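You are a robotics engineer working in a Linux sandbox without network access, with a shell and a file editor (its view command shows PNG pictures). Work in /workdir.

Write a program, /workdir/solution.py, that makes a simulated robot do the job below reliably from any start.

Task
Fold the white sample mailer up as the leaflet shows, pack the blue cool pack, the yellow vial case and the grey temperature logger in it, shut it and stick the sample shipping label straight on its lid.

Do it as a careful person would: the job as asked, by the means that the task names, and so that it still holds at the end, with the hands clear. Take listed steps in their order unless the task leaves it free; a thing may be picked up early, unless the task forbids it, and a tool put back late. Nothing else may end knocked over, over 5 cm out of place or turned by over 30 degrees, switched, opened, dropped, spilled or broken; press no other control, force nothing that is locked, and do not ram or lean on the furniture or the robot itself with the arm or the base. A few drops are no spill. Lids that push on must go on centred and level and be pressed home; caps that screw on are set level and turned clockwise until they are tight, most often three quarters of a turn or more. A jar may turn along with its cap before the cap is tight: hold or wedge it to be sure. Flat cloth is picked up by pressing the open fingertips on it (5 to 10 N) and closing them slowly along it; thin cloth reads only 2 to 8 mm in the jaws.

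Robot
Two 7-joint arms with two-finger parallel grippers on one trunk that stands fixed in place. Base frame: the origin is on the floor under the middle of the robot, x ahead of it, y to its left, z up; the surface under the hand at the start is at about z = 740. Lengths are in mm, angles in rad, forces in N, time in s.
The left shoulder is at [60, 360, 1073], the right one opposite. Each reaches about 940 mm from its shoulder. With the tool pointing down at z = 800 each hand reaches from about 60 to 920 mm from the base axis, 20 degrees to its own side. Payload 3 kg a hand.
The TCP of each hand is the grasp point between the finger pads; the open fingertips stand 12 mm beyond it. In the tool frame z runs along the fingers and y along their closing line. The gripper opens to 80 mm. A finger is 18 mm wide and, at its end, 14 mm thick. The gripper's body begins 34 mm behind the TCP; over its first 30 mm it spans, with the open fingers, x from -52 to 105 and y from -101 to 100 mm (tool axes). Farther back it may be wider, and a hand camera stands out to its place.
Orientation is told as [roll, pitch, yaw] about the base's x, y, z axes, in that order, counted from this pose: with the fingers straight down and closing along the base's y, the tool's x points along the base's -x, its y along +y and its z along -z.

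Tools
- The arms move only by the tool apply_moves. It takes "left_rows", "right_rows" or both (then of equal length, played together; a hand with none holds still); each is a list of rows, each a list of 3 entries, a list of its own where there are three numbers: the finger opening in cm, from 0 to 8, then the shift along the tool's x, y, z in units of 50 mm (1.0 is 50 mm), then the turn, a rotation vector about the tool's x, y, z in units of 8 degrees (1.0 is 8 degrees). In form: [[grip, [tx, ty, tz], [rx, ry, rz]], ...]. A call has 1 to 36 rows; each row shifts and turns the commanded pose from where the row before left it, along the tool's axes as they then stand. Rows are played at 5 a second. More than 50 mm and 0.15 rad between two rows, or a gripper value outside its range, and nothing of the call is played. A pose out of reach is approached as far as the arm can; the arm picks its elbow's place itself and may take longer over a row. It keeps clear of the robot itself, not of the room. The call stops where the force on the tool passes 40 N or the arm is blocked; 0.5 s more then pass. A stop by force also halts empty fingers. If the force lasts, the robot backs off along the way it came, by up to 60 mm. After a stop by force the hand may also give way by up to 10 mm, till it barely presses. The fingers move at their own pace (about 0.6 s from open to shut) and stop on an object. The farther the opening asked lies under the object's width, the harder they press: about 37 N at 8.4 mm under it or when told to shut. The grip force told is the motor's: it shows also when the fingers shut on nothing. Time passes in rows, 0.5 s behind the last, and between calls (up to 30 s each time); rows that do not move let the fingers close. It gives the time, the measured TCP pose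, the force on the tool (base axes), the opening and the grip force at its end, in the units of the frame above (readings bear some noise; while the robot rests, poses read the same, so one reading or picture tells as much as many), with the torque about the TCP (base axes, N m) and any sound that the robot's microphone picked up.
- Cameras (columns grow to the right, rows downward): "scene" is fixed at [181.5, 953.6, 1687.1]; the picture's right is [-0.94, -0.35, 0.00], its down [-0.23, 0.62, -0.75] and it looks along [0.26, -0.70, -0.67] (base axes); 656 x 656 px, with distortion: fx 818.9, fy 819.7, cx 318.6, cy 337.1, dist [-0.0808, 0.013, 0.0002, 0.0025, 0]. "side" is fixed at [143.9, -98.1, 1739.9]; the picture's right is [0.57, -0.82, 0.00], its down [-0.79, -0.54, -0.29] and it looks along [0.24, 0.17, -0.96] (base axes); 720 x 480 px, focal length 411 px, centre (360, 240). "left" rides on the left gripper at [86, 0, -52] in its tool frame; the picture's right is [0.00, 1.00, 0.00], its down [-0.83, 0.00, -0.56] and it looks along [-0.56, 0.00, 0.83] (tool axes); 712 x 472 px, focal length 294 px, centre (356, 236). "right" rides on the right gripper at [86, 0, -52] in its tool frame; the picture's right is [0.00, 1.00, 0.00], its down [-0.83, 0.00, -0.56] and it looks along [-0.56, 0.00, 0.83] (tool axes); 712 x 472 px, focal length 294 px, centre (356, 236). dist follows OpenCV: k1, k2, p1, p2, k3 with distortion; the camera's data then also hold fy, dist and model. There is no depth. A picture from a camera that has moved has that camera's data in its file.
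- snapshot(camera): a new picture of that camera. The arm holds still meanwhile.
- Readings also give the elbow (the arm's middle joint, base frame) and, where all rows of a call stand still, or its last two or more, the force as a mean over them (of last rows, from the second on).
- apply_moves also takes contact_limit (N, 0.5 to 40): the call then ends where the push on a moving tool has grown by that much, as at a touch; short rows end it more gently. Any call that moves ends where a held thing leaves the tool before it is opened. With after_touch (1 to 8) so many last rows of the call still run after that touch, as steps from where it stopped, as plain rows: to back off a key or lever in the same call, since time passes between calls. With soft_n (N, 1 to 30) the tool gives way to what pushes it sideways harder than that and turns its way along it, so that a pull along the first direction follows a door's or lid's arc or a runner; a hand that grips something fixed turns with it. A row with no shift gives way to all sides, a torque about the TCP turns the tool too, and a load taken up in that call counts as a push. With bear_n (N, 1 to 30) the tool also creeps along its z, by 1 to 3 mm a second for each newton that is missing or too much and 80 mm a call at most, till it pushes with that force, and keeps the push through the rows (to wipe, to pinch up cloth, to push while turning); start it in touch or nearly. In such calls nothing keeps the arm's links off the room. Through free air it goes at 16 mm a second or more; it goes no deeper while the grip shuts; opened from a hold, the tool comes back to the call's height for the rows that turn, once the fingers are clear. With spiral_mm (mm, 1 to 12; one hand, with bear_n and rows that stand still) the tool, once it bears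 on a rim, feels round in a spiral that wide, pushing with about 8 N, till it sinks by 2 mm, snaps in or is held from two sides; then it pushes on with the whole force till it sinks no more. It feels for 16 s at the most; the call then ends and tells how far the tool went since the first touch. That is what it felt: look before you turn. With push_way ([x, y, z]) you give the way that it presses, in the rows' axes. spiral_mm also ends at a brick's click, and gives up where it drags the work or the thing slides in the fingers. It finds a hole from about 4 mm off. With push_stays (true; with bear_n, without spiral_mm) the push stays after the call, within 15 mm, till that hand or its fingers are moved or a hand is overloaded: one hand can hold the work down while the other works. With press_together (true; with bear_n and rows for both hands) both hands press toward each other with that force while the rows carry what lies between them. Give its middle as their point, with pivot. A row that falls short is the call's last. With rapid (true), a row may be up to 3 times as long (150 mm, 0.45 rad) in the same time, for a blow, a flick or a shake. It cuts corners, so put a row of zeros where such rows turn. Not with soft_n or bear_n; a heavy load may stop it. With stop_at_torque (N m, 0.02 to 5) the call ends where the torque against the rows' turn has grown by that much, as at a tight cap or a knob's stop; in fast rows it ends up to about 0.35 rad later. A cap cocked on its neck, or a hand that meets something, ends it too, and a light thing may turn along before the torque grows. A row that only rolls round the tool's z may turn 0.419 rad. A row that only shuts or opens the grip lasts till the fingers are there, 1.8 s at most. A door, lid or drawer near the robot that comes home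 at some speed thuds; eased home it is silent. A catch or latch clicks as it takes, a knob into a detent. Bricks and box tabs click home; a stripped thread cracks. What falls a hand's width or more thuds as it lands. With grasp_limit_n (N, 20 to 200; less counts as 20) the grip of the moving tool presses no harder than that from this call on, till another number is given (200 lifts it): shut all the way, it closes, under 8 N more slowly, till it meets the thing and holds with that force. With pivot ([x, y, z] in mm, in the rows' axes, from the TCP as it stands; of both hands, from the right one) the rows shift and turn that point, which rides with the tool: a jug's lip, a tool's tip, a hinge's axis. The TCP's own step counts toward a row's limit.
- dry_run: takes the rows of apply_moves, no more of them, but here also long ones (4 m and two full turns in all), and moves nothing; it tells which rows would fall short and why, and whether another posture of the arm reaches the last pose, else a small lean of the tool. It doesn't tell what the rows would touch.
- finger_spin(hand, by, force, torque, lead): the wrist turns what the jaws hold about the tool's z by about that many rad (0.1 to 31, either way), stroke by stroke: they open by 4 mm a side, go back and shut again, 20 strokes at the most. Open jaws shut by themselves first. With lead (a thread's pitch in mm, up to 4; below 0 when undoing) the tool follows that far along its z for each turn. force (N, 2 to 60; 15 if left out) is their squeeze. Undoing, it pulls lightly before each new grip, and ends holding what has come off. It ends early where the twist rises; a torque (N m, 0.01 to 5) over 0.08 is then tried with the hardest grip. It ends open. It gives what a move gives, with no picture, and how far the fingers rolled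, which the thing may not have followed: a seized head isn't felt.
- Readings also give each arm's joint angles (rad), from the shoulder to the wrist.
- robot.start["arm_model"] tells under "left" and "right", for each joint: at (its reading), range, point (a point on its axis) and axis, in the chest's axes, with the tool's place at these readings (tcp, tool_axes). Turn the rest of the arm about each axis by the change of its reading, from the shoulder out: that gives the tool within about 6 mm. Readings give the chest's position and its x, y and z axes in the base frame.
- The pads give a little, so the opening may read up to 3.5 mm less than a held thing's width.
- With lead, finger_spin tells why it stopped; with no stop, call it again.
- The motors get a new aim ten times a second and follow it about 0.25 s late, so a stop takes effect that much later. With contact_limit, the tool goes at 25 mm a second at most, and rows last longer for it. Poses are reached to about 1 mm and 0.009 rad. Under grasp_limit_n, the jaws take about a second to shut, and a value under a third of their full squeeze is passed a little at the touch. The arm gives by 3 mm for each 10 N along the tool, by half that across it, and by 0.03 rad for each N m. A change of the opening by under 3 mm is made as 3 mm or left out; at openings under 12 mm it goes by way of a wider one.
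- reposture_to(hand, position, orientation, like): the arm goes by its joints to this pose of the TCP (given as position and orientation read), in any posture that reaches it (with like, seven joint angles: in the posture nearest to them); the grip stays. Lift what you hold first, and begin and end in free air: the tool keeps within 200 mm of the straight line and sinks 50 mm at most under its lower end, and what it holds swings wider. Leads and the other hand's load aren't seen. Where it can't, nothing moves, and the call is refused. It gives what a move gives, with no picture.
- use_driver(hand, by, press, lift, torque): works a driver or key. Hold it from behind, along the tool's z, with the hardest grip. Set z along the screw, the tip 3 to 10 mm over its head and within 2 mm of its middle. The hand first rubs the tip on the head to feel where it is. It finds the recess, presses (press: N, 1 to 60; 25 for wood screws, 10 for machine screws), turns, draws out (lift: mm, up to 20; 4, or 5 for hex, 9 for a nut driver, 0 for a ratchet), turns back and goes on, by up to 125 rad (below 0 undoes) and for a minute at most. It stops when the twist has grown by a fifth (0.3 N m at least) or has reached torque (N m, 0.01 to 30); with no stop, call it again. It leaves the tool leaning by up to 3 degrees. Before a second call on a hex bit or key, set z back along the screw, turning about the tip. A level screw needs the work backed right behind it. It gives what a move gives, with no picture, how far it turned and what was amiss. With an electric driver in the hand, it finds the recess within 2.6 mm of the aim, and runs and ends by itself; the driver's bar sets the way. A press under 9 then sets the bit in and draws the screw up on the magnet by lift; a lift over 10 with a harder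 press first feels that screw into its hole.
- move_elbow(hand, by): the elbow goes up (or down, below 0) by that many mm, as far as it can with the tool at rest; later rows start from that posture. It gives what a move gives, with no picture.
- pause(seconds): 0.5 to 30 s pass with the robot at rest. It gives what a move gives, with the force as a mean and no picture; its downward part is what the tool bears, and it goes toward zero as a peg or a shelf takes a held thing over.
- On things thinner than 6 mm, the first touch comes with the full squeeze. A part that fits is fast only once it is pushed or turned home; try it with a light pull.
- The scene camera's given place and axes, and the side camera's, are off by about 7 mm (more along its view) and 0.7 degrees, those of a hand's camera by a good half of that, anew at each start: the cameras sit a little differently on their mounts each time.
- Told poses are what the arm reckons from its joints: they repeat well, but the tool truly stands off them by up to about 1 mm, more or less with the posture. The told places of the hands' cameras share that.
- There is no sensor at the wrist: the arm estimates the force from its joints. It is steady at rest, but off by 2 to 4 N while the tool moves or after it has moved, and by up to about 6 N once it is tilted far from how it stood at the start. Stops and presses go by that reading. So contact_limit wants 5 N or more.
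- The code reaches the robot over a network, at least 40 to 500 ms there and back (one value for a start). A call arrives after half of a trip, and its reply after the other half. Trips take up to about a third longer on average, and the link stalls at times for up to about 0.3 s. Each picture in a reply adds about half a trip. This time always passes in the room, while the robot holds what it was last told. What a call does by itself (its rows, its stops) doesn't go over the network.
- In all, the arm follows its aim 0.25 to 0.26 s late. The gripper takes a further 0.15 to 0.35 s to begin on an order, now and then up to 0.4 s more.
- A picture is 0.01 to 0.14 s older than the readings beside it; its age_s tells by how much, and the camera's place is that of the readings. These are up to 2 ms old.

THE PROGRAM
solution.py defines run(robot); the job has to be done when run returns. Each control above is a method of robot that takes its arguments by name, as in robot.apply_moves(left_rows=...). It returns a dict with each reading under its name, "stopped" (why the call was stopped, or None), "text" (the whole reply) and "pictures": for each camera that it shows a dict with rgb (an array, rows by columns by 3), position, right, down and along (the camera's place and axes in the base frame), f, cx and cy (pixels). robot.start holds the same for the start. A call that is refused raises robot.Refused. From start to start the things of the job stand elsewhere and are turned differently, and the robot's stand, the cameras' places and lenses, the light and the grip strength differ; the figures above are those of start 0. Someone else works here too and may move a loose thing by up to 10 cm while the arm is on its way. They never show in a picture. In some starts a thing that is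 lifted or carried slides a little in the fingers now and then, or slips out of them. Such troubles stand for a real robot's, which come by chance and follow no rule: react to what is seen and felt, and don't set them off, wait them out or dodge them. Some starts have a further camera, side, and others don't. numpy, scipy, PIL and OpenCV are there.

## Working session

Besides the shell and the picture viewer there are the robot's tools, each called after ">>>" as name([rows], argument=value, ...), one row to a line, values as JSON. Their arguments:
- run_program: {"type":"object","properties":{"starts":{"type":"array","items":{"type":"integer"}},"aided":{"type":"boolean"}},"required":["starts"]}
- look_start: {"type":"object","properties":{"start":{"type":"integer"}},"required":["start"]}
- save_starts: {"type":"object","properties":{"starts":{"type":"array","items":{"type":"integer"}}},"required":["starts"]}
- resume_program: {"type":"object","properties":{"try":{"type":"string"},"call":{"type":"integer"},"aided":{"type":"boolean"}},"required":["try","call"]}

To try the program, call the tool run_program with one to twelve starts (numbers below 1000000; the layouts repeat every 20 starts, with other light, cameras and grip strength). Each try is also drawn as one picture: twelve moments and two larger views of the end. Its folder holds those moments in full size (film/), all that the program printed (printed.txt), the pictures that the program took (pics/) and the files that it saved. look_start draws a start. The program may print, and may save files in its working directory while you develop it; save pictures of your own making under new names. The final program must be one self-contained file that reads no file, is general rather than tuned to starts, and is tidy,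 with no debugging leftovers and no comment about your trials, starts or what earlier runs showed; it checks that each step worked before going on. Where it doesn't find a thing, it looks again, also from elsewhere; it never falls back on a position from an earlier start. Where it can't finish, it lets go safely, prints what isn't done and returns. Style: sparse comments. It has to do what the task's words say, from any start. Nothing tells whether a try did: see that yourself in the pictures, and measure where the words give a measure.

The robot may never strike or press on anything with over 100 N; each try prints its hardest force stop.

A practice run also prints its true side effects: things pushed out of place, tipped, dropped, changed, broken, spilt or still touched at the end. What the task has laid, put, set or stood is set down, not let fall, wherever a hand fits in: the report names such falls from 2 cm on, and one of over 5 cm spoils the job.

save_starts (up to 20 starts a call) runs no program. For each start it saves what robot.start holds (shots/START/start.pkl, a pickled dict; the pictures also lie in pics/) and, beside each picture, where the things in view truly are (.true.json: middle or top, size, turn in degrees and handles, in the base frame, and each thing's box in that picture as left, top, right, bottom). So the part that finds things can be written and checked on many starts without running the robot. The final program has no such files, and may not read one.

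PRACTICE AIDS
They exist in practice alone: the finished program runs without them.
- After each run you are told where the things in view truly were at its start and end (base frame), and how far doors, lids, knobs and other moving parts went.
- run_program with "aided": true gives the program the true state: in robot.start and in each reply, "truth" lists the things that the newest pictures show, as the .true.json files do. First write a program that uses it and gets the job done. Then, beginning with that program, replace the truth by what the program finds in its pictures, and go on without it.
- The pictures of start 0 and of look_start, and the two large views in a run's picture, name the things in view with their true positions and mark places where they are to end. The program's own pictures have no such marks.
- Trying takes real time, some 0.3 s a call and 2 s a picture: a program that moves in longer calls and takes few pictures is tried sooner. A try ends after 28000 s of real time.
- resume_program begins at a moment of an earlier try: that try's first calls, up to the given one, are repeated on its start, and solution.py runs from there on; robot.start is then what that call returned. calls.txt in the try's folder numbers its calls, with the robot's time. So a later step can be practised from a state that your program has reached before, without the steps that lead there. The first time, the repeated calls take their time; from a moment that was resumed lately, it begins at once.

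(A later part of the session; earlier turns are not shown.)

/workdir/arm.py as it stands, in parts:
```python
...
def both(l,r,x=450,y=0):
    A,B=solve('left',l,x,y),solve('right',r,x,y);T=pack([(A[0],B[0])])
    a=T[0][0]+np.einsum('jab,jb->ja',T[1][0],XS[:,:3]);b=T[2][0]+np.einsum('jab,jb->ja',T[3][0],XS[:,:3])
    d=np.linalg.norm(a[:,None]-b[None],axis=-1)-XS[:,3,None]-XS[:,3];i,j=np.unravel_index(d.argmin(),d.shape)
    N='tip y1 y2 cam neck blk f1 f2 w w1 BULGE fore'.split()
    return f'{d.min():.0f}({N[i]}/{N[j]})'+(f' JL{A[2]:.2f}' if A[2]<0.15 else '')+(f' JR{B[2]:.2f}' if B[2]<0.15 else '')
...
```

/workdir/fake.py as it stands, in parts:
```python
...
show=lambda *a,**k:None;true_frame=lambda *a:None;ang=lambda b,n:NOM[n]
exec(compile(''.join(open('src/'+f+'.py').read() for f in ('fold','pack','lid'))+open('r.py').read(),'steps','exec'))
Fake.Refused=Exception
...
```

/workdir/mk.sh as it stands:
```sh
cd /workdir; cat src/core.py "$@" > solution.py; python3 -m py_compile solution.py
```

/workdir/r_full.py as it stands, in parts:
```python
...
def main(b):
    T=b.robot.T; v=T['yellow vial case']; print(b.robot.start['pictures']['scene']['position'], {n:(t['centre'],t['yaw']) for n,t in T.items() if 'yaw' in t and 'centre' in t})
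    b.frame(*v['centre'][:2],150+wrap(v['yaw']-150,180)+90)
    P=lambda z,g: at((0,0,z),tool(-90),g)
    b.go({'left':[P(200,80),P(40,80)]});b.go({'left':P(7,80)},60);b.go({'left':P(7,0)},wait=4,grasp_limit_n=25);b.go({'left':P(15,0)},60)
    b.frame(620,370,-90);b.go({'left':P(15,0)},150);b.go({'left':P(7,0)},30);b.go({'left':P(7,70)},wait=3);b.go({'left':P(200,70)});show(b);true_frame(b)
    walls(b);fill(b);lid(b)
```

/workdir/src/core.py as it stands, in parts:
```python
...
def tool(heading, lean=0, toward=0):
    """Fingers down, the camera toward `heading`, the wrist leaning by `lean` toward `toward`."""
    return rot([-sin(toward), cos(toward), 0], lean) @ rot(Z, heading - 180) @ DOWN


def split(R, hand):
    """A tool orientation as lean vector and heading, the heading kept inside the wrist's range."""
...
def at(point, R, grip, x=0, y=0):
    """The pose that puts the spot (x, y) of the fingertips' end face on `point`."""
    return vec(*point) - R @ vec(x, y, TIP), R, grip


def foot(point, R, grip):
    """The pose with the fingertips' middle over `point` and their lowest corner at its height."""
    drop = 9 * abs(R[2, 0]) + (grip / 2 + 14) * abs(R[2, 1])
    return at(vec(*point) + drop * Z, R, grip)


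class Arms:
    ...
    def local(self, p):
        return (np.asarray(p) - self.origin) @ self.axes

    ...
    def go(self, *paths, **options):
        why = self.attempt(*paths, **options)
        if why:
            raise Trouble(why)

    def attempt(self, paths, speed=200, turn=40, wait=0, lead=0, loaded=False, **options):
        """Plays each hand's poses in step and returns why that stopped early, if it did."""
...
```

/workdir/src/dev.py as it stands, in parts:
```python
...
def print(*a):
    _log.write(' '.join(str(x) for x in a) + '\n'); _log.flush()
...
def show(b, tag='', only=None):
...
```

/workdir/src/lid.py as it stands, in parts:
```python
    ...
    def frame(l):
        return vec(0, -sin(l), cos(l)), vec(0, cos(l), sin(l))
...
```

View /workdir/v/a.png

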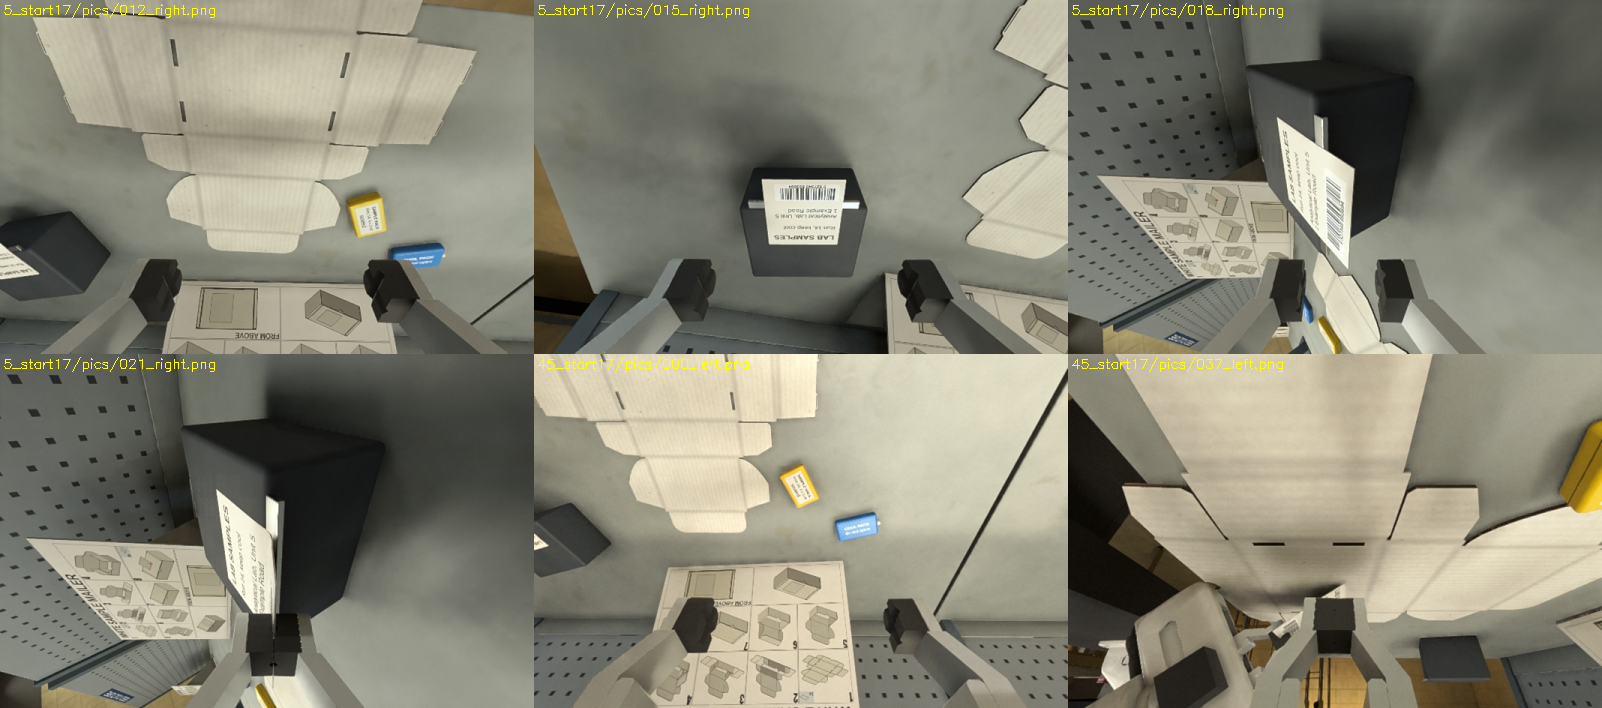

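```bash
cd /workdir; cp r_full.py r.py; cat > src/label.py <<'EOF'


def stick(b):
    T = b.robot.T; box = (*b.origin[:2], b.yaw)
    lab = lambda tag: (show(b, tag, 'l'), print('    label', b.local(T['sample shipping label']['centre']), T['sample shipping label']['yaw'] - b.yaw, T['sample shipping label']['tilt'], T['sample shipping label']['foot_top_z'], 'sample shipping label' in b.robot.fresh))
    L = T['sample shipping label']; b.frame(*L['centre'][:2], L['yaw'])
    R = tool(0, 58, -90)
    P = lambda v, z, g: at((0, v, z), R, g)
    b.go({'right': [at((0, -90, 240), tool(0), 30), P(-90, 140, 30), P(-55, 95, 30)]}); b.robot.snapshot(camera='right')
    b.go({'right': P(-27, 79, 30)}, 40)
    b.go({'right': P(-27, 83, 0)}, wait=4, grasp_limit_n=25); lab('pinch')
    b.go({'right': [P(-40, 90, 0), P(-86, 125, 0), P(-100, 150, 0)]}, 40, loaded=True); lab('off'); b.robot.snapshot(camera='right')
    b.frame(*box)
    Q = lambda v, z, g: at((20, v, 61 + z), R, g)
    W = tool(0, 50, 180)
    b.go({'right': Q(-22, 80, 0), 'left': foot((-150, 28, 150), W, 0)}, 100, loaded=True); lab('over'); b.robot.snapshot(camera='right')
    for v, z in ((-19, 45), (-20, 38), (-23, 28), (-25, 20), (-26, 15)):
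        b.go({'right': Q(v, z, 0)}, 30, loaded=True); lab(z)
    b.robot.snapshot(camera='right')
    b.go({'left': foot((20, 26, 75), W, 0)}, 100); b.go({'left': foot((20, 26, 58), W, 0)}, 12); lab('pressed')
    b.go({'right': Q(-26, 18, 12)}, wait=3); lab('open'); b.robot.snapshot(camera='right')
    for v, z in ((-32, 19), (-42, 19), (-60, 22), (-90, 60)):
        b.attempt({'right': Q(v, z, 12)}, 20); lab(v); b.robot.snapshot(camera='right')
    b.go({'right': at((250, -60, 240), tool(0), 12), 'left': foot((20, 26, 100), W, 0)}, 100); lab('free'); b.robot.snapshot(camera='left')
EOF
sed -i 's/walls(b);fill(b);lid(b)/walls(b);fill(b);lid(b);stick(b)/' r.py; tail -3 r.py; cp r.py r_full.py; sed -i "s/('fold','pack','lid')/('fold','pack','lid','label')/" fake.py; sed -i 's#cat src/core.py "$@"#cat src/core.py src/dev.py src/fold.py src/pack.py src/lid.py src/label.py r.py#' mk.sh; ./mk.sh; python3 - <<'EOF'
from arm import *
R = tool(0, 58, -90)
for W in (tool(0,50,180),tool(0,60,180),tool(0,70,180),tool(-30,55,150),tool(180,50,180)):
    print(both(foot((20,26,58),W,0),at((20,-26,76),R,0),510,20))
EOF
```

```text
    b.go({'left':[P(200,80),P(40,80)]});b.go({'left':P(7,80)},60);b.go({'left':P(7,0)},wait=4,grasp_limit_n=25);b.go({'left':P(15,0)},60)
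    b.frame(620,370,-90);b.go({'left':P(15,0)},150);b.go({'left':P(7,0)},30);b.go({'left':P(7,70)},wait=3);b.go({'left':P(200,70)});show(b);true_frame(b)
    walls(b);fill(b);lid(b);stick(b)
17(y1/blk)
22(y1/blk)
28(y1/blk)
38(y1/tip)
-11(fore/y2)
```

```bash
cd /workdir; sed -i 's/W = tool(0, 50, 180)/W = tool(-30, 55, 150)/' src/label.py; ./mk.sh
```

```text
(no output)
```

>>> run_program(starts=[11,31,51], aided=true)

```text
start 11: the program ran to its end; ended at 701 s after 326 calls; force stops 0; side effects: none; picture: runs/046_start11/film.png
truly, at the start (base frame, mm): white sample mailer middle [461.0, -40.0, 741.0], turned -95.0 degrees; blue cool pack middle [453.0, 276.0, 748.0], turned -2.0 degrees; white sample mailer inside top [465.0, -40.0, 743.0], turned -95.0 degrees; yellow vial case middle [680.0, 150.0, 749.0], turned -160.0 degrees; grey temperature logger middle [466.0, -414.0, 748.0], turned 57.0 degrees; sample shipping label middle [649.0, -354.0, 815.0], turned -106.0 degrees; white sample mailer left back ear middle [553.0, 68.0, 741.0], turned to 0.0 degrees (shut 90.0, open 0.0); white sample mailer left lid wing middle [639.0, 50.0, 741.0], turned to 0.0 degrees (shut 90.0, open 0.0); white sample mailer left inner wall middle [475.0, 146.0, 741.0], turned to 0.0 degrees (shut 90.0, open 0.0); white sample mailer left wall top middle [473.0, 115.0, 741.0], turned to 0.0 degrees (shut 90.0, open 0.0); white sample mailer left outer wall middle [470.0, 82.0, 741.0], turned to -0.0 degrees (shut 90.0, open 0.0); label feeder middle [690.0, -366.0, 777.0], turned -106.0 degrees; white sample mailer right inner wall middle [446.0, -226.0, 741.0], turned to 0.0 degrees (shut 90.0, open 0.0); white sample mailer right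 wall top middle [448.0, -194.0, 741.0], turned to 0.0 degrees (shut 90.0, open 0.0); white sample mailer right back ear middle [535.0, -161.0, 741.0], turned to 0.0 degrees (shut 90.0, open 0.0); white sample mailer lid middle [630.0, -53.0, 741.0], turned to -0.0 degrees (shut 90.0, open 0.0)
truly, at the end (base frame, mm): white sample mailer middle [496.0, 16.0, 741.0], turned -95.0 degrees; blue cool pack middle [500.0, 61.0, 751.0], turned -6.0 degrees; white sample mailer inside top [500.0, 16.0, 743.0], turned -95.0 degrees; yellow vial case middle [491.0, -29.0, 752.0], turned 174.0 degrees; grey temperature logger middle [493.0, 17.0, 751.0], turned -6.0 degrees; sample shipping label middle [496.0, -5.0, 812.0], turned -95.0 degrees; white sample mailer lid middle [498.0, 16.0, 810.0], turned to 77.8 degrees (shut 90.0, open 0.0); white sample mailer back wall middle [552.0, 11.0, 771.0], turned to 90.9 degrees (shut 90.0, open 0.0); white sample mailer right lid wing middle [486.0, -60.0, 790.0], turned to 103.1 degrees (shut 90.0, open 0.0); white sample mailer right wall top middle [488.0, -73.0, 800.0], turned to 87.5 degrees (shut 90.0, open 0.0); white sample mailer tuck flap middle [444.0, 21.0, 795.0], turned to 99.2 degrees (shut 90.0, open 0.0); white sample mailer left lid wing middle [500.0, 94.0, 790.0], turned to 102.9 degrees (shut 90.0, open 0.0); white sample mailer right inner wall middle [488.0, -70.0, 771.0], turned to 91.8 degrees (shut 90.0, open 0.0); white sample mailer right back ear middle [519.0, -76.0, 769.0], turned to 89.5 degrees (shut 90.0, open 0.0); white sample mailer left wall top middle [504.0, 106.0, 800.0], turned to 89.9 degrees (shut 90.0, open 0.0); white sample mailer right outer wall middle [488.0, -77.0, 771.0],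 turned to 89.5 degrees (shut 90.0, open 0.0)
truly, parts that move: white sample mailer left back ear turns from 90 (shut) to 0 (open) degrees: 0 at the start, -20.2 to 141.6 on the way, 89.5 at the end; white sample mailer left lid wing turns from 90 (shut) to 0 (open) degrees: 0 at the start, 0 to 172 on the way, 102.9 at the end; white sample mailer left inner wall turns from 90 (shut) to 0 (open) degrees: 0 at the start, 0 to 108.4 on the way, 89.4 at the end; white sample mailer left wall top turns from 90 (shut) to 0 (open) degrees: 0 at the start, 0 to 98.8 on the way, 89.9 at the end; white sample mailer left outer wall turns from 90 (shut) to 0 (open) degrees: -0 at the start, -0 to 90.5 on the way, 89.5 at the end; white sample mailer right inner wall turns from 90 (shut) to 0 (open) degrees: 0 at the start, 0 to 113.7 on the way, 91.8 at the end; white sample mailer right wall top turns from 90 (shut) to 0 (open) degrees: 0 at the start, -0.3 to 88.6 on the way, 87.5 at the end; white sample mailer right back ear turns from 90 (shut) to 0 (open) degrees: 0 at the start, -20.2 to 139.5 on the way, 89.5 at the end

start 31: the program ran to its end; ended at 49 s after 27 calls; force stops 1, the hardest at 40 N; side effects: wm box is still touched; picture: runs/046_start31/film.png
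truly, at the start (base frame, mm): white sample mailer middle [461.0, -40.0, 741.0], turned -95.0 degrees; blue cool pack middle [453.0, 276.0, 748.0], turned -2.0 degrees; white sample mailer inside top [465.0, -40.0, 743.0], turned -95.0 degrees; yellow vial case middle [680.0, 150.0, 749.0], turned -160.0 degrees; grey temperature logger middle [466.0, -414.0, 748.0], turned 57.0 degrees; sample shipping label middle [649.0, -354.0, 815.0], turned -106.0 degrees; white sample mailer left back ear middle [553.0, 68.0, 741.0], turned to 0.0 degrees (shut 90.0, open 0.0); white sample mailer left inner wall middle [475.0, 146.0, 741.0], turned to 0.0 degrees (shut 90.0, open 0.0); white sample mailer left lid wing middle [639.0, 50.0, 741.0], turned to 0.0 degrees (shut 90.0, open 0.0); white sample mailer left wall top middle [473.0, 115.0, 741.0], turned to 0.0 degrees (shut 90.0, open 0.0); white sample mailer left outer wall middle [470.0, 82.0, 741.0], turned to -0.0 degrees (shut 90.0, open 0.0); label feeder middle [690.0, -366.0, 777.0], turned -106.0 degrees; white sample mailer back wall middle [546.0, -46.0, 741.0], turned to -0.0 degrees (shut 90.0, open 0.0); white sample mailer left front ear middle [386.0, 81.0, 741.0], turned to -0.0 degrees (shut 90.0, open 0.0); white sample mailer lid middle [630.0, -53.0, 741.0], turned to -0.0 degrees (shut 90.0, open 0.0); white sample mailer right inner wall middle [446.0, -226.0, 741.0], turned to 0.0 degrees (shut 90.0, open 0.0)
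truly, at the end (base frame, mm): white sample mailer middle [436.0, 20.0, 741.0], turned -90.0 degrees; blue cool pack middle [453.0, 276.0, 748.0], turned -2.0 degrees; white sample mailer inside top [440.0, 20.0, 743.0], turned -90.0 degrees; yellow vial case middle [620.0, 370.0, 749.0], turned -180.0 degrees; grey temperature logger middle [466.0, -414.0, 748.0], turned 57.0 degrees; sample shipping label middle [649.0, -354.0, 815.0], turned -106.0 degrees; white sample mailer front wall middle [350.0, 19.0, 742.0], turned to 1.2 degrees (shut 90.0, open 0.0); white sample mailer back wall middle [521.0, 20.0, 742.0], turned to 0.0 degrees (shut 90.0, open 0.0); white sample mailer left front ear middle [351.0, 134.0, 742.0], turned to 0.0 degrees (shut 90.0, open 0.0); white sample mailer right outer wall middle [436.0, -103.0, 742.0], turned to 0.0 degrees (shut 90.0, open 0.0); white sample mailer right back ear middle [520.0, -95.0, 742.0], turned to 0.0 degrees (shut 90.0, open 0.0); white sample mailer right wall top middle [436.0, -135.0, 742.0], turned to 0.0 degrees (shut 90.0, open 0.0); white sample mailer left outer wall middle [435.0, 142.0, 742.0], turned to 0.0 degrees (shut 90.0, open 0.0); white sample mailer right front ear middle [352.0, -95.0, 742.0], turned to 0.0 degrees (shut 90.0, open 0.0); white sample mailer lid middle [605.0, 20.0, 742.0], turned to -0.0 degrees (shut 90.0, open 0.0); white sample mailer left back ear middle [520.0, 134.0, 742.0], turned to 0.0 degrees (shut 90.0, open 0.0)
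truly, parts that move: white sample mailer left back ear turns from 90 (shut) to 0 (open) degrees: 0 at the start, 0 to 0 on the way, 0 at the end; white sample mailer left inner wall turns from 90 (shut) to 0 (open) degrees: 0 at the start, 0 to 0 on the way, 0 at the end; white sample mailer left lid wing turns from 90 (shut) to 0 (open) degrees: 0 at the start, 0 to 0 on the way, 0 at the end; white sample mailer left wall top turns from 90 (shut) to 0 (open) degrees: 0 at the start, 0 to 0 on the way, 0 at the end; white sample mailer left outer wall turns from 90 (shut) to 0 (open) degrees: -0 at the start, -0 to -0 on the way, 0 at the end; white sample mailer back wall turns from 90 (shut) to 0 (open) degrees: -0 at the start, -0 to -0 on the way, 0 at the end; white sample mailer left front ear turns from 90 (shut) to 0 (open) degrees: -0 at the start, -0 to -0 on the way, 0 at the end; white sample mailer lid turns from 90 (shut) to 0 (open) degrees: -0 at the start, -0 to -0 on the way, -0 at the end

start 51: the program ran to its end; ended at 370 s after 155 calls; force stops 1, the hardest at 40 N; side effects: wm box front is still touched; wm box right inner is still touched; picture: runs/046_start51/film.png
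truly, at the start (base frame, mm): white sample mailer middle [461.0, -40.0, 741.0], turned -95.0 degrees; blue cool pack middle [453.0, 276.0, 748.0], turned -2.0 degrees; white sample mailer inside top [465.0, -40.0, 743.0], turned -95.0 degrees; yellow vial case middle [680.0, 150.0, 749.0], turned -160.0 degrees; grey temperature logger middle [465.0, -414.0, 748.0], turned 57.0 degrees; sample shipping label middle [649.0, -355.0, 815.0], turned -106.0 degrees; white sample mailer right inner wall middle [446.0, -226.0, 741.0], turned to 0.0 degrees (shut 90.0, open 0.0); white sample mailer right wall top middle [448.0, -194.0, 741.0], turned to 0.0 degrees (shut 90.0, open 0.0); white sample mailer right outer wall middle [451.0, -162.0, 741.0], turned to -0.0 degrees (shut 90.0, open 0.0); white sample mailer right back ear middle [535.0, -161.0, 741.0], turned to 0.0 degrees (shut 90.0, open 0.0); white sample mailer right front ear middle [368.0, -148.0, 741.0], turned to -0.0 degrees (shut 90.0, open 0.0); white sample mailer left back ear middle [553.0, 68.0, 741.0], turned to 0.0 degrees (shut 90.0, open 0.0); label feeder middle [690.0, -366.0, 777.0], turned -106.0 degrees; white sample mailer right lid wing middle [622.0, -156.0, 741.0], turned to 0.0 degrees (shut 90.0, open 0.0); white sample mailer left inner wall middle [475.0, 146.0, 741.0], turned to 0.0 degrees (shut 90.0, open 0.0); white sample mailer left wall top middle [473.0, 115.0, 741.0], turned to 0.0 degrees (shut 90.0, open 0.0)
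truly, at the end (base frame, mm): white sample mailer middle [510.0, 18.0, 742.0], turned -90.0 degrees; blue cool pack middle [453.0, 276.0, 748.0], turned -2.0 degrees; white sample mailer inside top [514.0, 18.0, 743.0], turned -90.0 degrees; yellow vial case middle [620.0, 370.0, 749.0], turned 180.0 degrees; grey temperature logger middle [465.0, -414.0, 748.0], turned 57.0 degrees; sample shipping label middle [649.0, -355.0, 815.0], turned -106.0 degrees; white sample mailer right outer wall middle [510.0, -75.0, 771.0], turned to 88.9 degrees (shut 90.0, open 0.0); white sample mailer right inner wall middle [510.0, -62.0, 775.0], turned to 102.5 degrees (shut 90.0, open 0.0); white sample mailer right front ear middle [478.0, -72.0, 769.0], turned to 89.5 degrees (shut 90.0, open 0.0); white sample mailer right wall top middle [510.0, -73.0, 801.0], turned to 62.0 degrees (shut 90.0, open 0.0); white sample mailer right back ear middle [545.0, -72.0, 772.0], turned to 89.3 degrees (shut 90.0, open 0.0); white sample mailer left front ear middle [479.0, 110.0, 769.0], turned to 85.4 degrees (shut 90.0, open 0.0); white sample mailer front wall middle [454.0, 19.0, 770.0], turned to 90.1 degrees (shut 90.0, open 0.0); white sample mailer left outer wall middle [511.0, 141.0, 742.0], turned to 0.8 degrees (shut 90.0, open 0.0); white sample mailer left back ear middle [546.0, 111.0, 772.0], turned to 84.1 degrees (shut 90.0, open 0.0); white sample mailer right lid wing middle [574.0, -85.0, 855.0], turned to 0.0 degrees (shut 90.0, open 0.0)
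truly, parts that move: white sample mailer right inner wall turns from 90 (shut) to 0 (open) degrees: 0 at the start, 0 to 122.8 on the way, 102.5 at the end; white sample mailer right wall top turns from 90 (shut) to 0 (open) degrees: 0 at the start, -0.3 to 72.5 on the way, 62 at the end; white sample mailer right outer wall turns from 90 (shut) to 0 (open) degrees: -0 at the start, -1.9 to 90.5 on the way, 88.9 at the end; white sample mailer right back ear turns from 90 (shut) to 0 (open) degrees: 0 at the start, -22.4 to 135.3 on the way, 89.3 at the end; white sample mailer right front ear turns from 90 (shut) to 0 (open) degrees: -0 at the start, -0 to 145.3 on the way, 89.5 at the end; white sample mailer left back ear turns from 90 (shut) to 0 (open) degrees: 0 at the start, -22.4 to 142.7 on the way, 84.1 at the end; white sample mailer right lid wing turns from 90 (shut) to 0 (open) degrees: 0 at the start, 0 to 0.7 on the way, 0 at the end; white sample mailer left inner wall turns from 90 (shut) to 0 (open) degrees: 0 at the start, 0 to 0 on the way, -0 at the end
```

```bash
cd /workdir; cat > lg.sh <<'EOF'
# usage: lg.sh run keep-regex [angles to keep]
f=$(ls -d /workdir/runs/$1*)/log.txt
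python3 - "$f" "$2" "$3" <<'PY'
import sys,re
keep=sys.argv[3].split()
for l in open(sys.argv[1]):
    l=re.sub(r' +',' ',l.rstrip()).replace('[ ','[').replace(' ]',']')
    m=re.match(r' ?(?:\[|! )(\d+)',l); n=int(m[1]) if m else globals().get('n',0)
    sel=sys.argv[2]
    if re.fullmatch(r'\d+-\d+',sel):
        a,b=map(int,sel.split('-'))
        if not a<=n<=b: continue
    elif not re.search(sel,l): continue
    if keep: l=re.sub(r' ([a-z]+)=-?\d+',lambda m:m[0] if m[1] in keep else '',l)
    if 'E' not in keep: l=re.sub(r' e\[[^\]]*\]','',l)
    l=re.sub(r'(\d)\.0?(?=[ \]])',r'\1',l)
    print(l[:200])
PY
EOF
chmod +x lg.sh; ./lg.sh 046_start31 15-30 "E fw"; echo; ./lg.sh 046_start11 "146|154|161|rest|upright" "bw l lbe rbe fw" | head -14;  echo; ./lg.sh 046_start51 "146|154|161|rest|upright" "bw l lbe rbe fw" | head -10; ./lg.sh 046_start51 128-160 "bw rwt riw" | sed -E 's/ l\[[^g]*g[0-9]+//'
```

```text
[20] l[-44.4 -108.5 -25.6] e[-0.4 1.4 -0.7] F[1 1 0] g0 | box [0 0 2] y0 t0
[24 hold] r[24.7 19.4 17.6] e[-0.3 -0.2 9.4] F[7 -7 24] g80 | box [0 0 1] y0 t0
 ! 25 stopped in row 2 (right hand): the force on the tool passed its limit at 40 N
[25 TROUBLE stopped in row 2 (right hand): the force] l[-44.7 -107.1 -22.7] e[0 0 0] F[0 0 1] g0 | box [-1 2 1] y0 t0 fw=1
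[27 end] l[-44.7 -107.1 -22.7] e[0 0 0] F[0 0 1] g0 | box [-1 2 1] y0 t0 fw=1

[13] l[-154.2 64.9 14.8] F[-2 1 2] g0 r[155 -65.3 15.2] F[6 0 5] g0 | box [0.1 -1 2] y1 t0
[31 rest] l[-120 -107.9 119.4] F[1 0 -2] g0 r[24 23 17.2] F[5 2 19] g80 | box [-1 3 1] y0 t0 fw=79
[44 78] l[-59 63.1 146.1] F[-4 -2 3] g3 r[68.5 104.5 17.9] F[3 0 17] g0 | box [-1 45 59] y-1 t75 bw=72 fw=59 l=3
[48] r[259.7 83 161.4] F[3 1 1] g0 | box [0 18 43] y0 t45 bw=44 fw=66
[62 146] l[-113 -31.6 85.4] F[3 3 0] g0 r[173.4 0.6 17.4] F[1 -3 20] g76 | box [-0 -1 2] y1 t0 lbe=-2 rbe=-3
[64 154] l[-113.2 -41.7 71.3] F[3 3 0] g0 r[173.2 0.6 17.4] F[2 -4 21] g76 | box [-0 -2 2] y1 t0 lbe=-6 rbe=-6
[66 161] l[-113.7 -46.3 63.3] F[0 8 18] g0 r[173.2 0.6 17.4] F[1 -3 20] g76 | box [-0 -2 3] y1 t1 lbe=-12 rbe=-12
[69 rest] l[-163.5 95.9 120] F[0 1 -1] g0 r[173.2 0.6 17.4] F[2 -3 21] g76 | box [-0 -2 2] y1 t0 lbe=-8 rbe=-8
[80 upright] r[58.9 -57 47.8] F[1 -3 14] g3 | box [-0 -1 1] y0 t0 bw=84 fw=90 l=10 rbe=-8
[82 30] l[-161.5 83.4 26.3] F[1 1 1] g80 r[58.9 -56.9 47.7] F[2 -2 14] g3 | box [-0 -1 1] y0 t0 bw=92 fw=90 lbe=31
[83 60] l[-161.1 49.7 33.6] F[1 0 0] g80 r[61.2 -56 47.5] F[9 1 14] g3 | box [5 3 1] y-2 t0 fw=90 lbe=64
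[84 90] l[-146.7 20.4 40.1] F[0 0 0] g80 r[60.8 -56 47.5] F[8 1 15] g3 | box [4 3 1] y-2 t0 fw=90 lbe=90
[88 rest] l[-157.2 -0.2 97.1] F[0 0 -1] g80 r[60.3 -55.8 47.4] F[7 2 14] g3 | box [2 2 1] y-1 t0 fw=90 lbe=84
[94 rest] l[-120.2 -74.1 150.9] F[1 1 0] g80 r[60 -55.9 47.4] F[6 1 14] g3 | box [2 1 1] y-1 t0 bw=78 fw=90 rbe=-8

[1127.8 207.2 1549.9] {'white sample mailer': ([461.0, -40.0, 741], -95.0), 'blue cool pack': ([453.0, 276.0, 748], -2.0), 'yellow vial case': ([680.0, 150.0, 749], -160.0), 'grey temperature logger':
[12] l[-161.6 71.4 15.2] F[0 0 3] g0 r[160.4 -71.1 15.2] F[2 -2 7] g0 | box [0 0 1] y0 t0
[31 rest] l[-119.3 -107.3 119.8] F[-2 2 -3] g0 r[23.8 23.2 17.2] F[2 1 21] g80 | box [-2 4 1] y0 t0 fw=79
[44 78] l[-59.5 64.2 146.5] F[-4 -3 0] g3 r[68.4 104.6 17.4] F[2 -4 19] g0 | box [-2 45 59] y-1 t75 bw=73 fw=60 l=2
[62 146] l[-111.7 -31.6 85.1] F[-2 3 2] g0 r[172.6 0.1 17.3] F[1 -2 21] g76 | box [-1 -3 2] y1 t0 lbe=-3 rbe=-3
[64 154] l[-112 -40.9 71] F[-3 4 1] g0 r[172.5 0.1 17.3] F[0 -2 21] g76 | box [-1 -3 2] y1 t0 lbe=-6 rbe=-6
[66 161] l[-112.3 -45.7 63.7] F[-5 10 21] g0 r[172.4 0.1 17.3] F[0 -2 20] g76 | box [-1 -3 2] y1 t0 lbe=-12 rbe=-12
[69 rest] l[-162.5 96 120.8] F[-3 0 -2] g0 r[172.5 0.1 17.3] F[1 -2 21] g76 | box [-1 -3 2] y1 t0 lbe=-10 rbe=-10
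[80 upright] r[57.7 -56.4 47.4] F[2 -2 7] g3 | box [0 0 1] y0 t0 bw=84 fw=90 l=9 rbe=-10
[88 rest] l[-157 0.9 97.9] F[1 0 -2] g80 r[59.3 -55.5 47.3] F[4 0 6] g3 | box [2 2 1] y-1 t0 fw=90 lbe=84
[128 30] r[125 -7.8 116.7] F[3 0 -1] g80 | box [0 1 2] y0 t0 riw=13 rwt=17
[129 90] r[94.9 -7.6 78.5] F[3 -2 2] g80 | box [0 1 1] y0 t0 riw=26 rwt=60
[130 120] r[96.1 -7.3 61.1] F[1 -1 3] g80 | box [0 1 1] y0 t0 riw=72 rwt=44
[131 145] r[101 -6.9 52.9] F[-2 -2 14] g80 | box [0 1 1] y0 t0 riw=93 rwt=37
[132 straddle] r[80.3 -6.6 49.5] F[4 -2 11] g33 | box [2 1 1] y0 t0 bw=71 riw=106 rwt=30
[133 (36, 30)] r[77.8 -6.8 41.9] F[7 -7 27] g37 | box [2 1 1] y0 t0 bw=72 riw=108 rwt=30
[134 (24, 32)] r[81.4 -6.8 42] F[0 -6 21] g31 | box [2 1 1] y0 t0 bw=73 riw=113 rwt=31
[135 (10, 34, 0)] r[84.1 -6.9 41.9] F[-10 -2 12] g27 | box [3 1 1] y0 t0 bw=74 riw=115 rwt=35
[136 (10, 27, 0)] r[86.3 -6.8 39.9] F[-2 -7 25] g23 | box [3 1 1] y0 t0 bw=75 riw=116 rwt=40
[137 (10, 21, 0)] r[90.2 -6.6 35.9] F[6 -9 32] g14 | box [3 1 1] y0 t0 bw=77 riw=119 rwt=51
[138 (10, 21, 18)] r[87.5 -6.4 37.5] F[-6 -2 2] g20 | box [2 1 1] y0 t0 bw=78 riw=113 rwt=48
 ! 139 stopped in row 4 (right hand): the force on the tool passed its limit at 40 N
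[139 (10, 16, 18)] r[87.5 -5.4 31.4] F[1 -2 0] g20 | box [2 1 2] y0 t0 bw=79 riw=116 rwt=49
[141 (10, 34, 0)] r[92.2 -7.1 31.8] F[3 2 -5] g9 | box [2 -0 2] y-1 t0 bw=80 riw=123 rwt=56
[142 (10, 27, 0)] r[92 -6.6 30.5] F[5 0 7] g9 | box [2 -0 1] y0 t0 bw=81 riw=122 rwt=58
[143 (10, 21, 0)] r[91.9 -6.5 30.4] F[9 -5 21] g9 | box [2 -0 1] y0 t0 riw=121 rwt=58
[144 (10, 21, 18)] r[91.6 -6.6 30.6] F[0 -1 -1] g18 | box [2 -0 1] y0 t0 riw=119 rwt=54
[145 (10, 16, 18)] r[89.3 -6.1 28.7] F[4 -7 29] g18 | box [2 -0 1] y0 t0 bw=82 riw=101 rwt=71
[147 (10, 34, 0)] r[92 -6.7 31.4] F[2 1 -6] g9 | box [2 -0 3] y-1 t1 riw=111 rwt=69
[148 (10, 27, 0)] r[92 -6.8 28.9] F[4 0 2] g9 | box [2 -0 1] y-1 t0 riw=111 rwt=69
[149 (10, 21, 0)] r[91.9 -6.6 28.9] F[5 -4 15] g9 | box [2 -0 1] y0 t0 riw=111 rwt=69
[150 (10, 21, 18)] r[91.3 -6.7 29.4] F[-1 -1 0] g18 | box [2 -0 1] y0 t0 riw=108 rwt=65
[151 (10, 16, 18)] r[90.4 -6.3 28.5] F[4 -10 30] g18 | box [2 -0 1] y0 t0 bw=83 riw=100 rwt=72
[153 open] r[91.4 -7.4 33.6] F[0 0 -2] g30 | box [2 -0 2] y0 t0 riw=102 rwt=62
[153 TROUBLE no click] r[91.4 -7.4 33.6] F[0 0 -2] g30 | box [2 -0 2] y0 t0 riw=102 rwt=62
[155 end] r[91.4 -7.4 33.6] F[0 0 -2] g30 | box [2 -0 2] y0 t0 riw=102 rwt=62
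```

```bash
cd /workdir; ./lg.sh 046_start11 "^(blue|yellow|grey)" "" | tail -3; ./lg.sh 046_start11 236-330 "l tf llw rlw" | sed -E 's/ l\[[^g]*g[0-9]+//' | grep -vE "^\[[0-9]+ (15|45|90|145|straddle|20|30|40|50)\]"
```

```text
blue cool pack [-43 0 11] 90 0
yellow vial case [47 -0 12] 270 0
grey temperature logger [1 -1 11] 90 0
[241 flat] r[57.9 -56.2 47.9] F[3 1 11] g3 | box [0 1 1] y0 t0 llw=172
[242] r[57.9 -56.2 47.9] F[3 1 10] g3 | box [0 1 1] y0 t0 llw=172
[245 free] r[58.5 -91.8 148.1] F[3 1 1] g30 | box [2 2 2] y1 t0 llw=172 tf=14
[246] r[29.8 122.8 212.5] F[1 1 1] g80 | box [2 2 1] y1 t0 llw=172 tf=14
[250 135] r[29.8 74.7 165.7] F[4 1 7] g80 | box [2 2 2] y0 t0 llw=172 l=1 tf=126
[252 flat] r[30.6 52.8 162.8] F[4 -1 4] g14 | box [3 2 1] y0 t0 llw=172 tf=149
[255 rest] r[200.5 6.9 231.4] F[2 0 2] g70 | box [4 3 1] y1 t0 llw=172 tf=90
[257] r[122.9 126.7 106] F[3 1 1] g80 | box [4 3 1] y1 t0 llw=172 tf=90
[263 flat] r[68.2 55.4 107] F[6 0 0] g6 | box [2 1 1] y0 t0 llw=172 rlw=172 tf=90
[264] r[68.2 55.6 107] F[7 -1 5] g6 | box [2 1 2] y0 t0 llw=172 rlw=172 tf=90
[268] r[68 41 103.4] F[6 -1 5] g6 | box [2 4 1] y0 t0 llw=172 l=19 rlw=172
[269 open] r[68.1 40.9 103.4] F[3 0 1] g60 | box [2 6 1] y1 t0 llw=129 l=18 rlw=131
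[270 rest] r[187.2 40.8 130.9] F[2 2 1] g60 | box [2 6 1] y1 t0 llw=104 rlw=104
[272] r[36 -66 273.2] F[3 3 1] g80 | box [0 0 1] y0 t0 llw=104 l=18 rlw=104 tf=89
[274 held] | box [0 0 1] y0 t0 llw=103 l=18 tf=89
[275] r[0 1.6 137.3] F[3 0 2] g80 | box [0 0 1] y0 t0 llw=103 l=18 rlw=103 tf=89
[279 56] r[-0.5 -52.4 101.2] F[3 3 2] g80 | box [0 0 1] y0 t0 llw=103 l=54 rlw=103 tf=89
[280 (56, 95, 34)] r[-0.5 -39.2 112.5] F[2 -1 1] g42 | box [0 0 1] y0 t0 llw=103 l=54 rlw=103 tf=96
[281 (56, 108, 34)] r[-0.5 -33.1 109] F[0 -1 2] g39 | box [0 0 1] y0 t0 llw=103 l=54 rlw=103 tf=108
[282 (57, 120, 34)] r[-0.1 -28.8 105.6] F[3 -4 3] g37 | box [0 0 1] y0 t0 llw=103 l=57 rlw=103 tf=116
[283 (62, 117, 33)] r[-0.3 -30.5 99.4] F[4 -1 4] g39 | box [0 0 1] y0 t0 llw=103 l=60 rlw=103 tf=116
[284 (67, 112, 31)] r[-0.3 -33.5 92] F[3 -1 5] g42 | box [0 0 1] y0 t0 llw=103 l=65 rlw=103 tf=112
 ! 285 stopped in row 4 (right hand): the held thing left the tool; the commanded pose is now the measured one
[285 (72, 106, 27)] r[-0.9 -38.3 86.6] F[4 1 2] g41 | box [1 -0 1] y-1 t0 llw=103 l=70 rlw=103 tf=106
[286] r[-0.1 -55.7 82.5] F[1 3 2] g70 | box [1.8 -9 1] y-3 t0 llw=103 l=67 rlw=103 tf=104
[287 (78, 70, 84, 16)] r[-0.4 -61.7 80.7] F[1 2 3] g70 | box [1.8 -12 1] y-4 t0 llw=103 l=74 rlw=103 tf=102
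[288 (84, 70, 88, 10)] r[-0.3 -67.6 76.7] F[4 1 3] g70 | box [2.7 -16 1] y-5 t0 llw=103 l=81 rlw=103 tf=98
[289 (90, 70, 90, 10)] r[0.1 -69 68] F[3 1 5] g71 | box [2.7 -16 1] y-5 t0 llw=103 l=87 rlw=103 tf=92
[290 (92, 70, 90, 10)] r[-0.1 -69.5 64.8] F[3 2 6] g70 | box [2.7 -16 1] y-5 t0 llw=103 l=90 rlw=103 tf=90
[291 home] r[-0.7 -78.7 63] F[2 4 12] g71 | box [3.7 -20.1 1] y-6 t0 llw=103 l=91 tf=89
[293 up] r[-0.5 -79.7 89.8] F[1 0 0] g70 | box [3.6 -21.1 1] y-6 t0 llw=103 l=76 rlw=103 tf=100
[296 shut] r[2.5 -58.9 190.4] F[2 1 1] g70 | box [0 0 1] y0 t0 llw=103 l=76 rlw=103 tf=100
[300 pinch] r[-0.4 -37 89.8] F[1 2 0] g0 | box [-313.5 -249.1 1] y11 t0 l=76
 label [0.4 2.2 82] 0 0 [815.0, 830] True
[301 off] r[-0.5 -110.4 156.1] F[2 1 0] g0 | box [-313.5 -249.1 1] y11 t0 l=76
 label [0.2 -76.9 132] 0 37 [849.0, 896] True
[303 over] r[20.3 -32.5 148.1] F[2 0 1] g0 | box [0 0 1] y0 t0 l=76
 label [21 0.8 124] 0 37 [841.0, 888] True
 label [20.7 3.8 89] 0 37 [805.0, 852] True
[306 38] r[20 -30.4 105.7] F[2 1 1] g0 | box [0 0 1] y0 t0 l=76
 label [20.7 4.8 85] 0 30 [805.0, 846] True
[307 28] r[20.3 -33.8 96.3] F[3 1 -1] g0 | box [0 0 1] y0 t0 l=78
 label [20.7 3.8 80] 0 22 [804.0, 836] True
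 label [20.8 2.8 75] 0 14 [802.0, 828] True
 label [20.9 1.8 72] 0 8 [802.0, 823] True
[312 pressed] | box [0 0 1] y0 t0 l=88
 label [20.8 2.8 72] 0 15 [801.0, 823] True
[313 open] r[19.8 -36.4 86.5] F[2 1 1] g12 | box [0 0 1] y0 t0 l=88
 label [19.9 1.7 71] 0 15 [801.0, 820] True
[315 -32] r[19.5 -42.4 87.4] F[4 2 1] g12 | box [0 0 1] y0 t0 l=88
 label [20 0.7 69] 0 13 [801.0, 818] True
[317 -42] r[19.5 -52.6 87.3] F[2 0 1] g12 | box [0 0 1] y0 t0 l=88
 label [20.1 -0.2 64] 0 6 [801.0, 807] True
[319 -60] r[20.3 -70.6 90.3] F[2 1 -2] g12 | box [0 0 1] y0 t0 l=88
 label [20.1 -0.2 64] 0 5 [801.0, 806] True
[321 -90] r[19.6 -100.7 128.7] F[3 1 -1] g12 | box [0 0 1] y0 t0 l=88
 label [20.1 -0.2 63] 0 5 [801.0, 806] True
[323 free] r[249.7 -61 253.2] F[2 2 1] g12 | box [0 0 1] y0 t0 l=78
 label [20.9 1.8 72] 0 11 [804.0, 820] True
[326 end] r[249.7 -61 253.2] F[2 2 1] g12 | box [0 0 1] y0 t0 llw=103 l=78 rlw=103 tf=99
```

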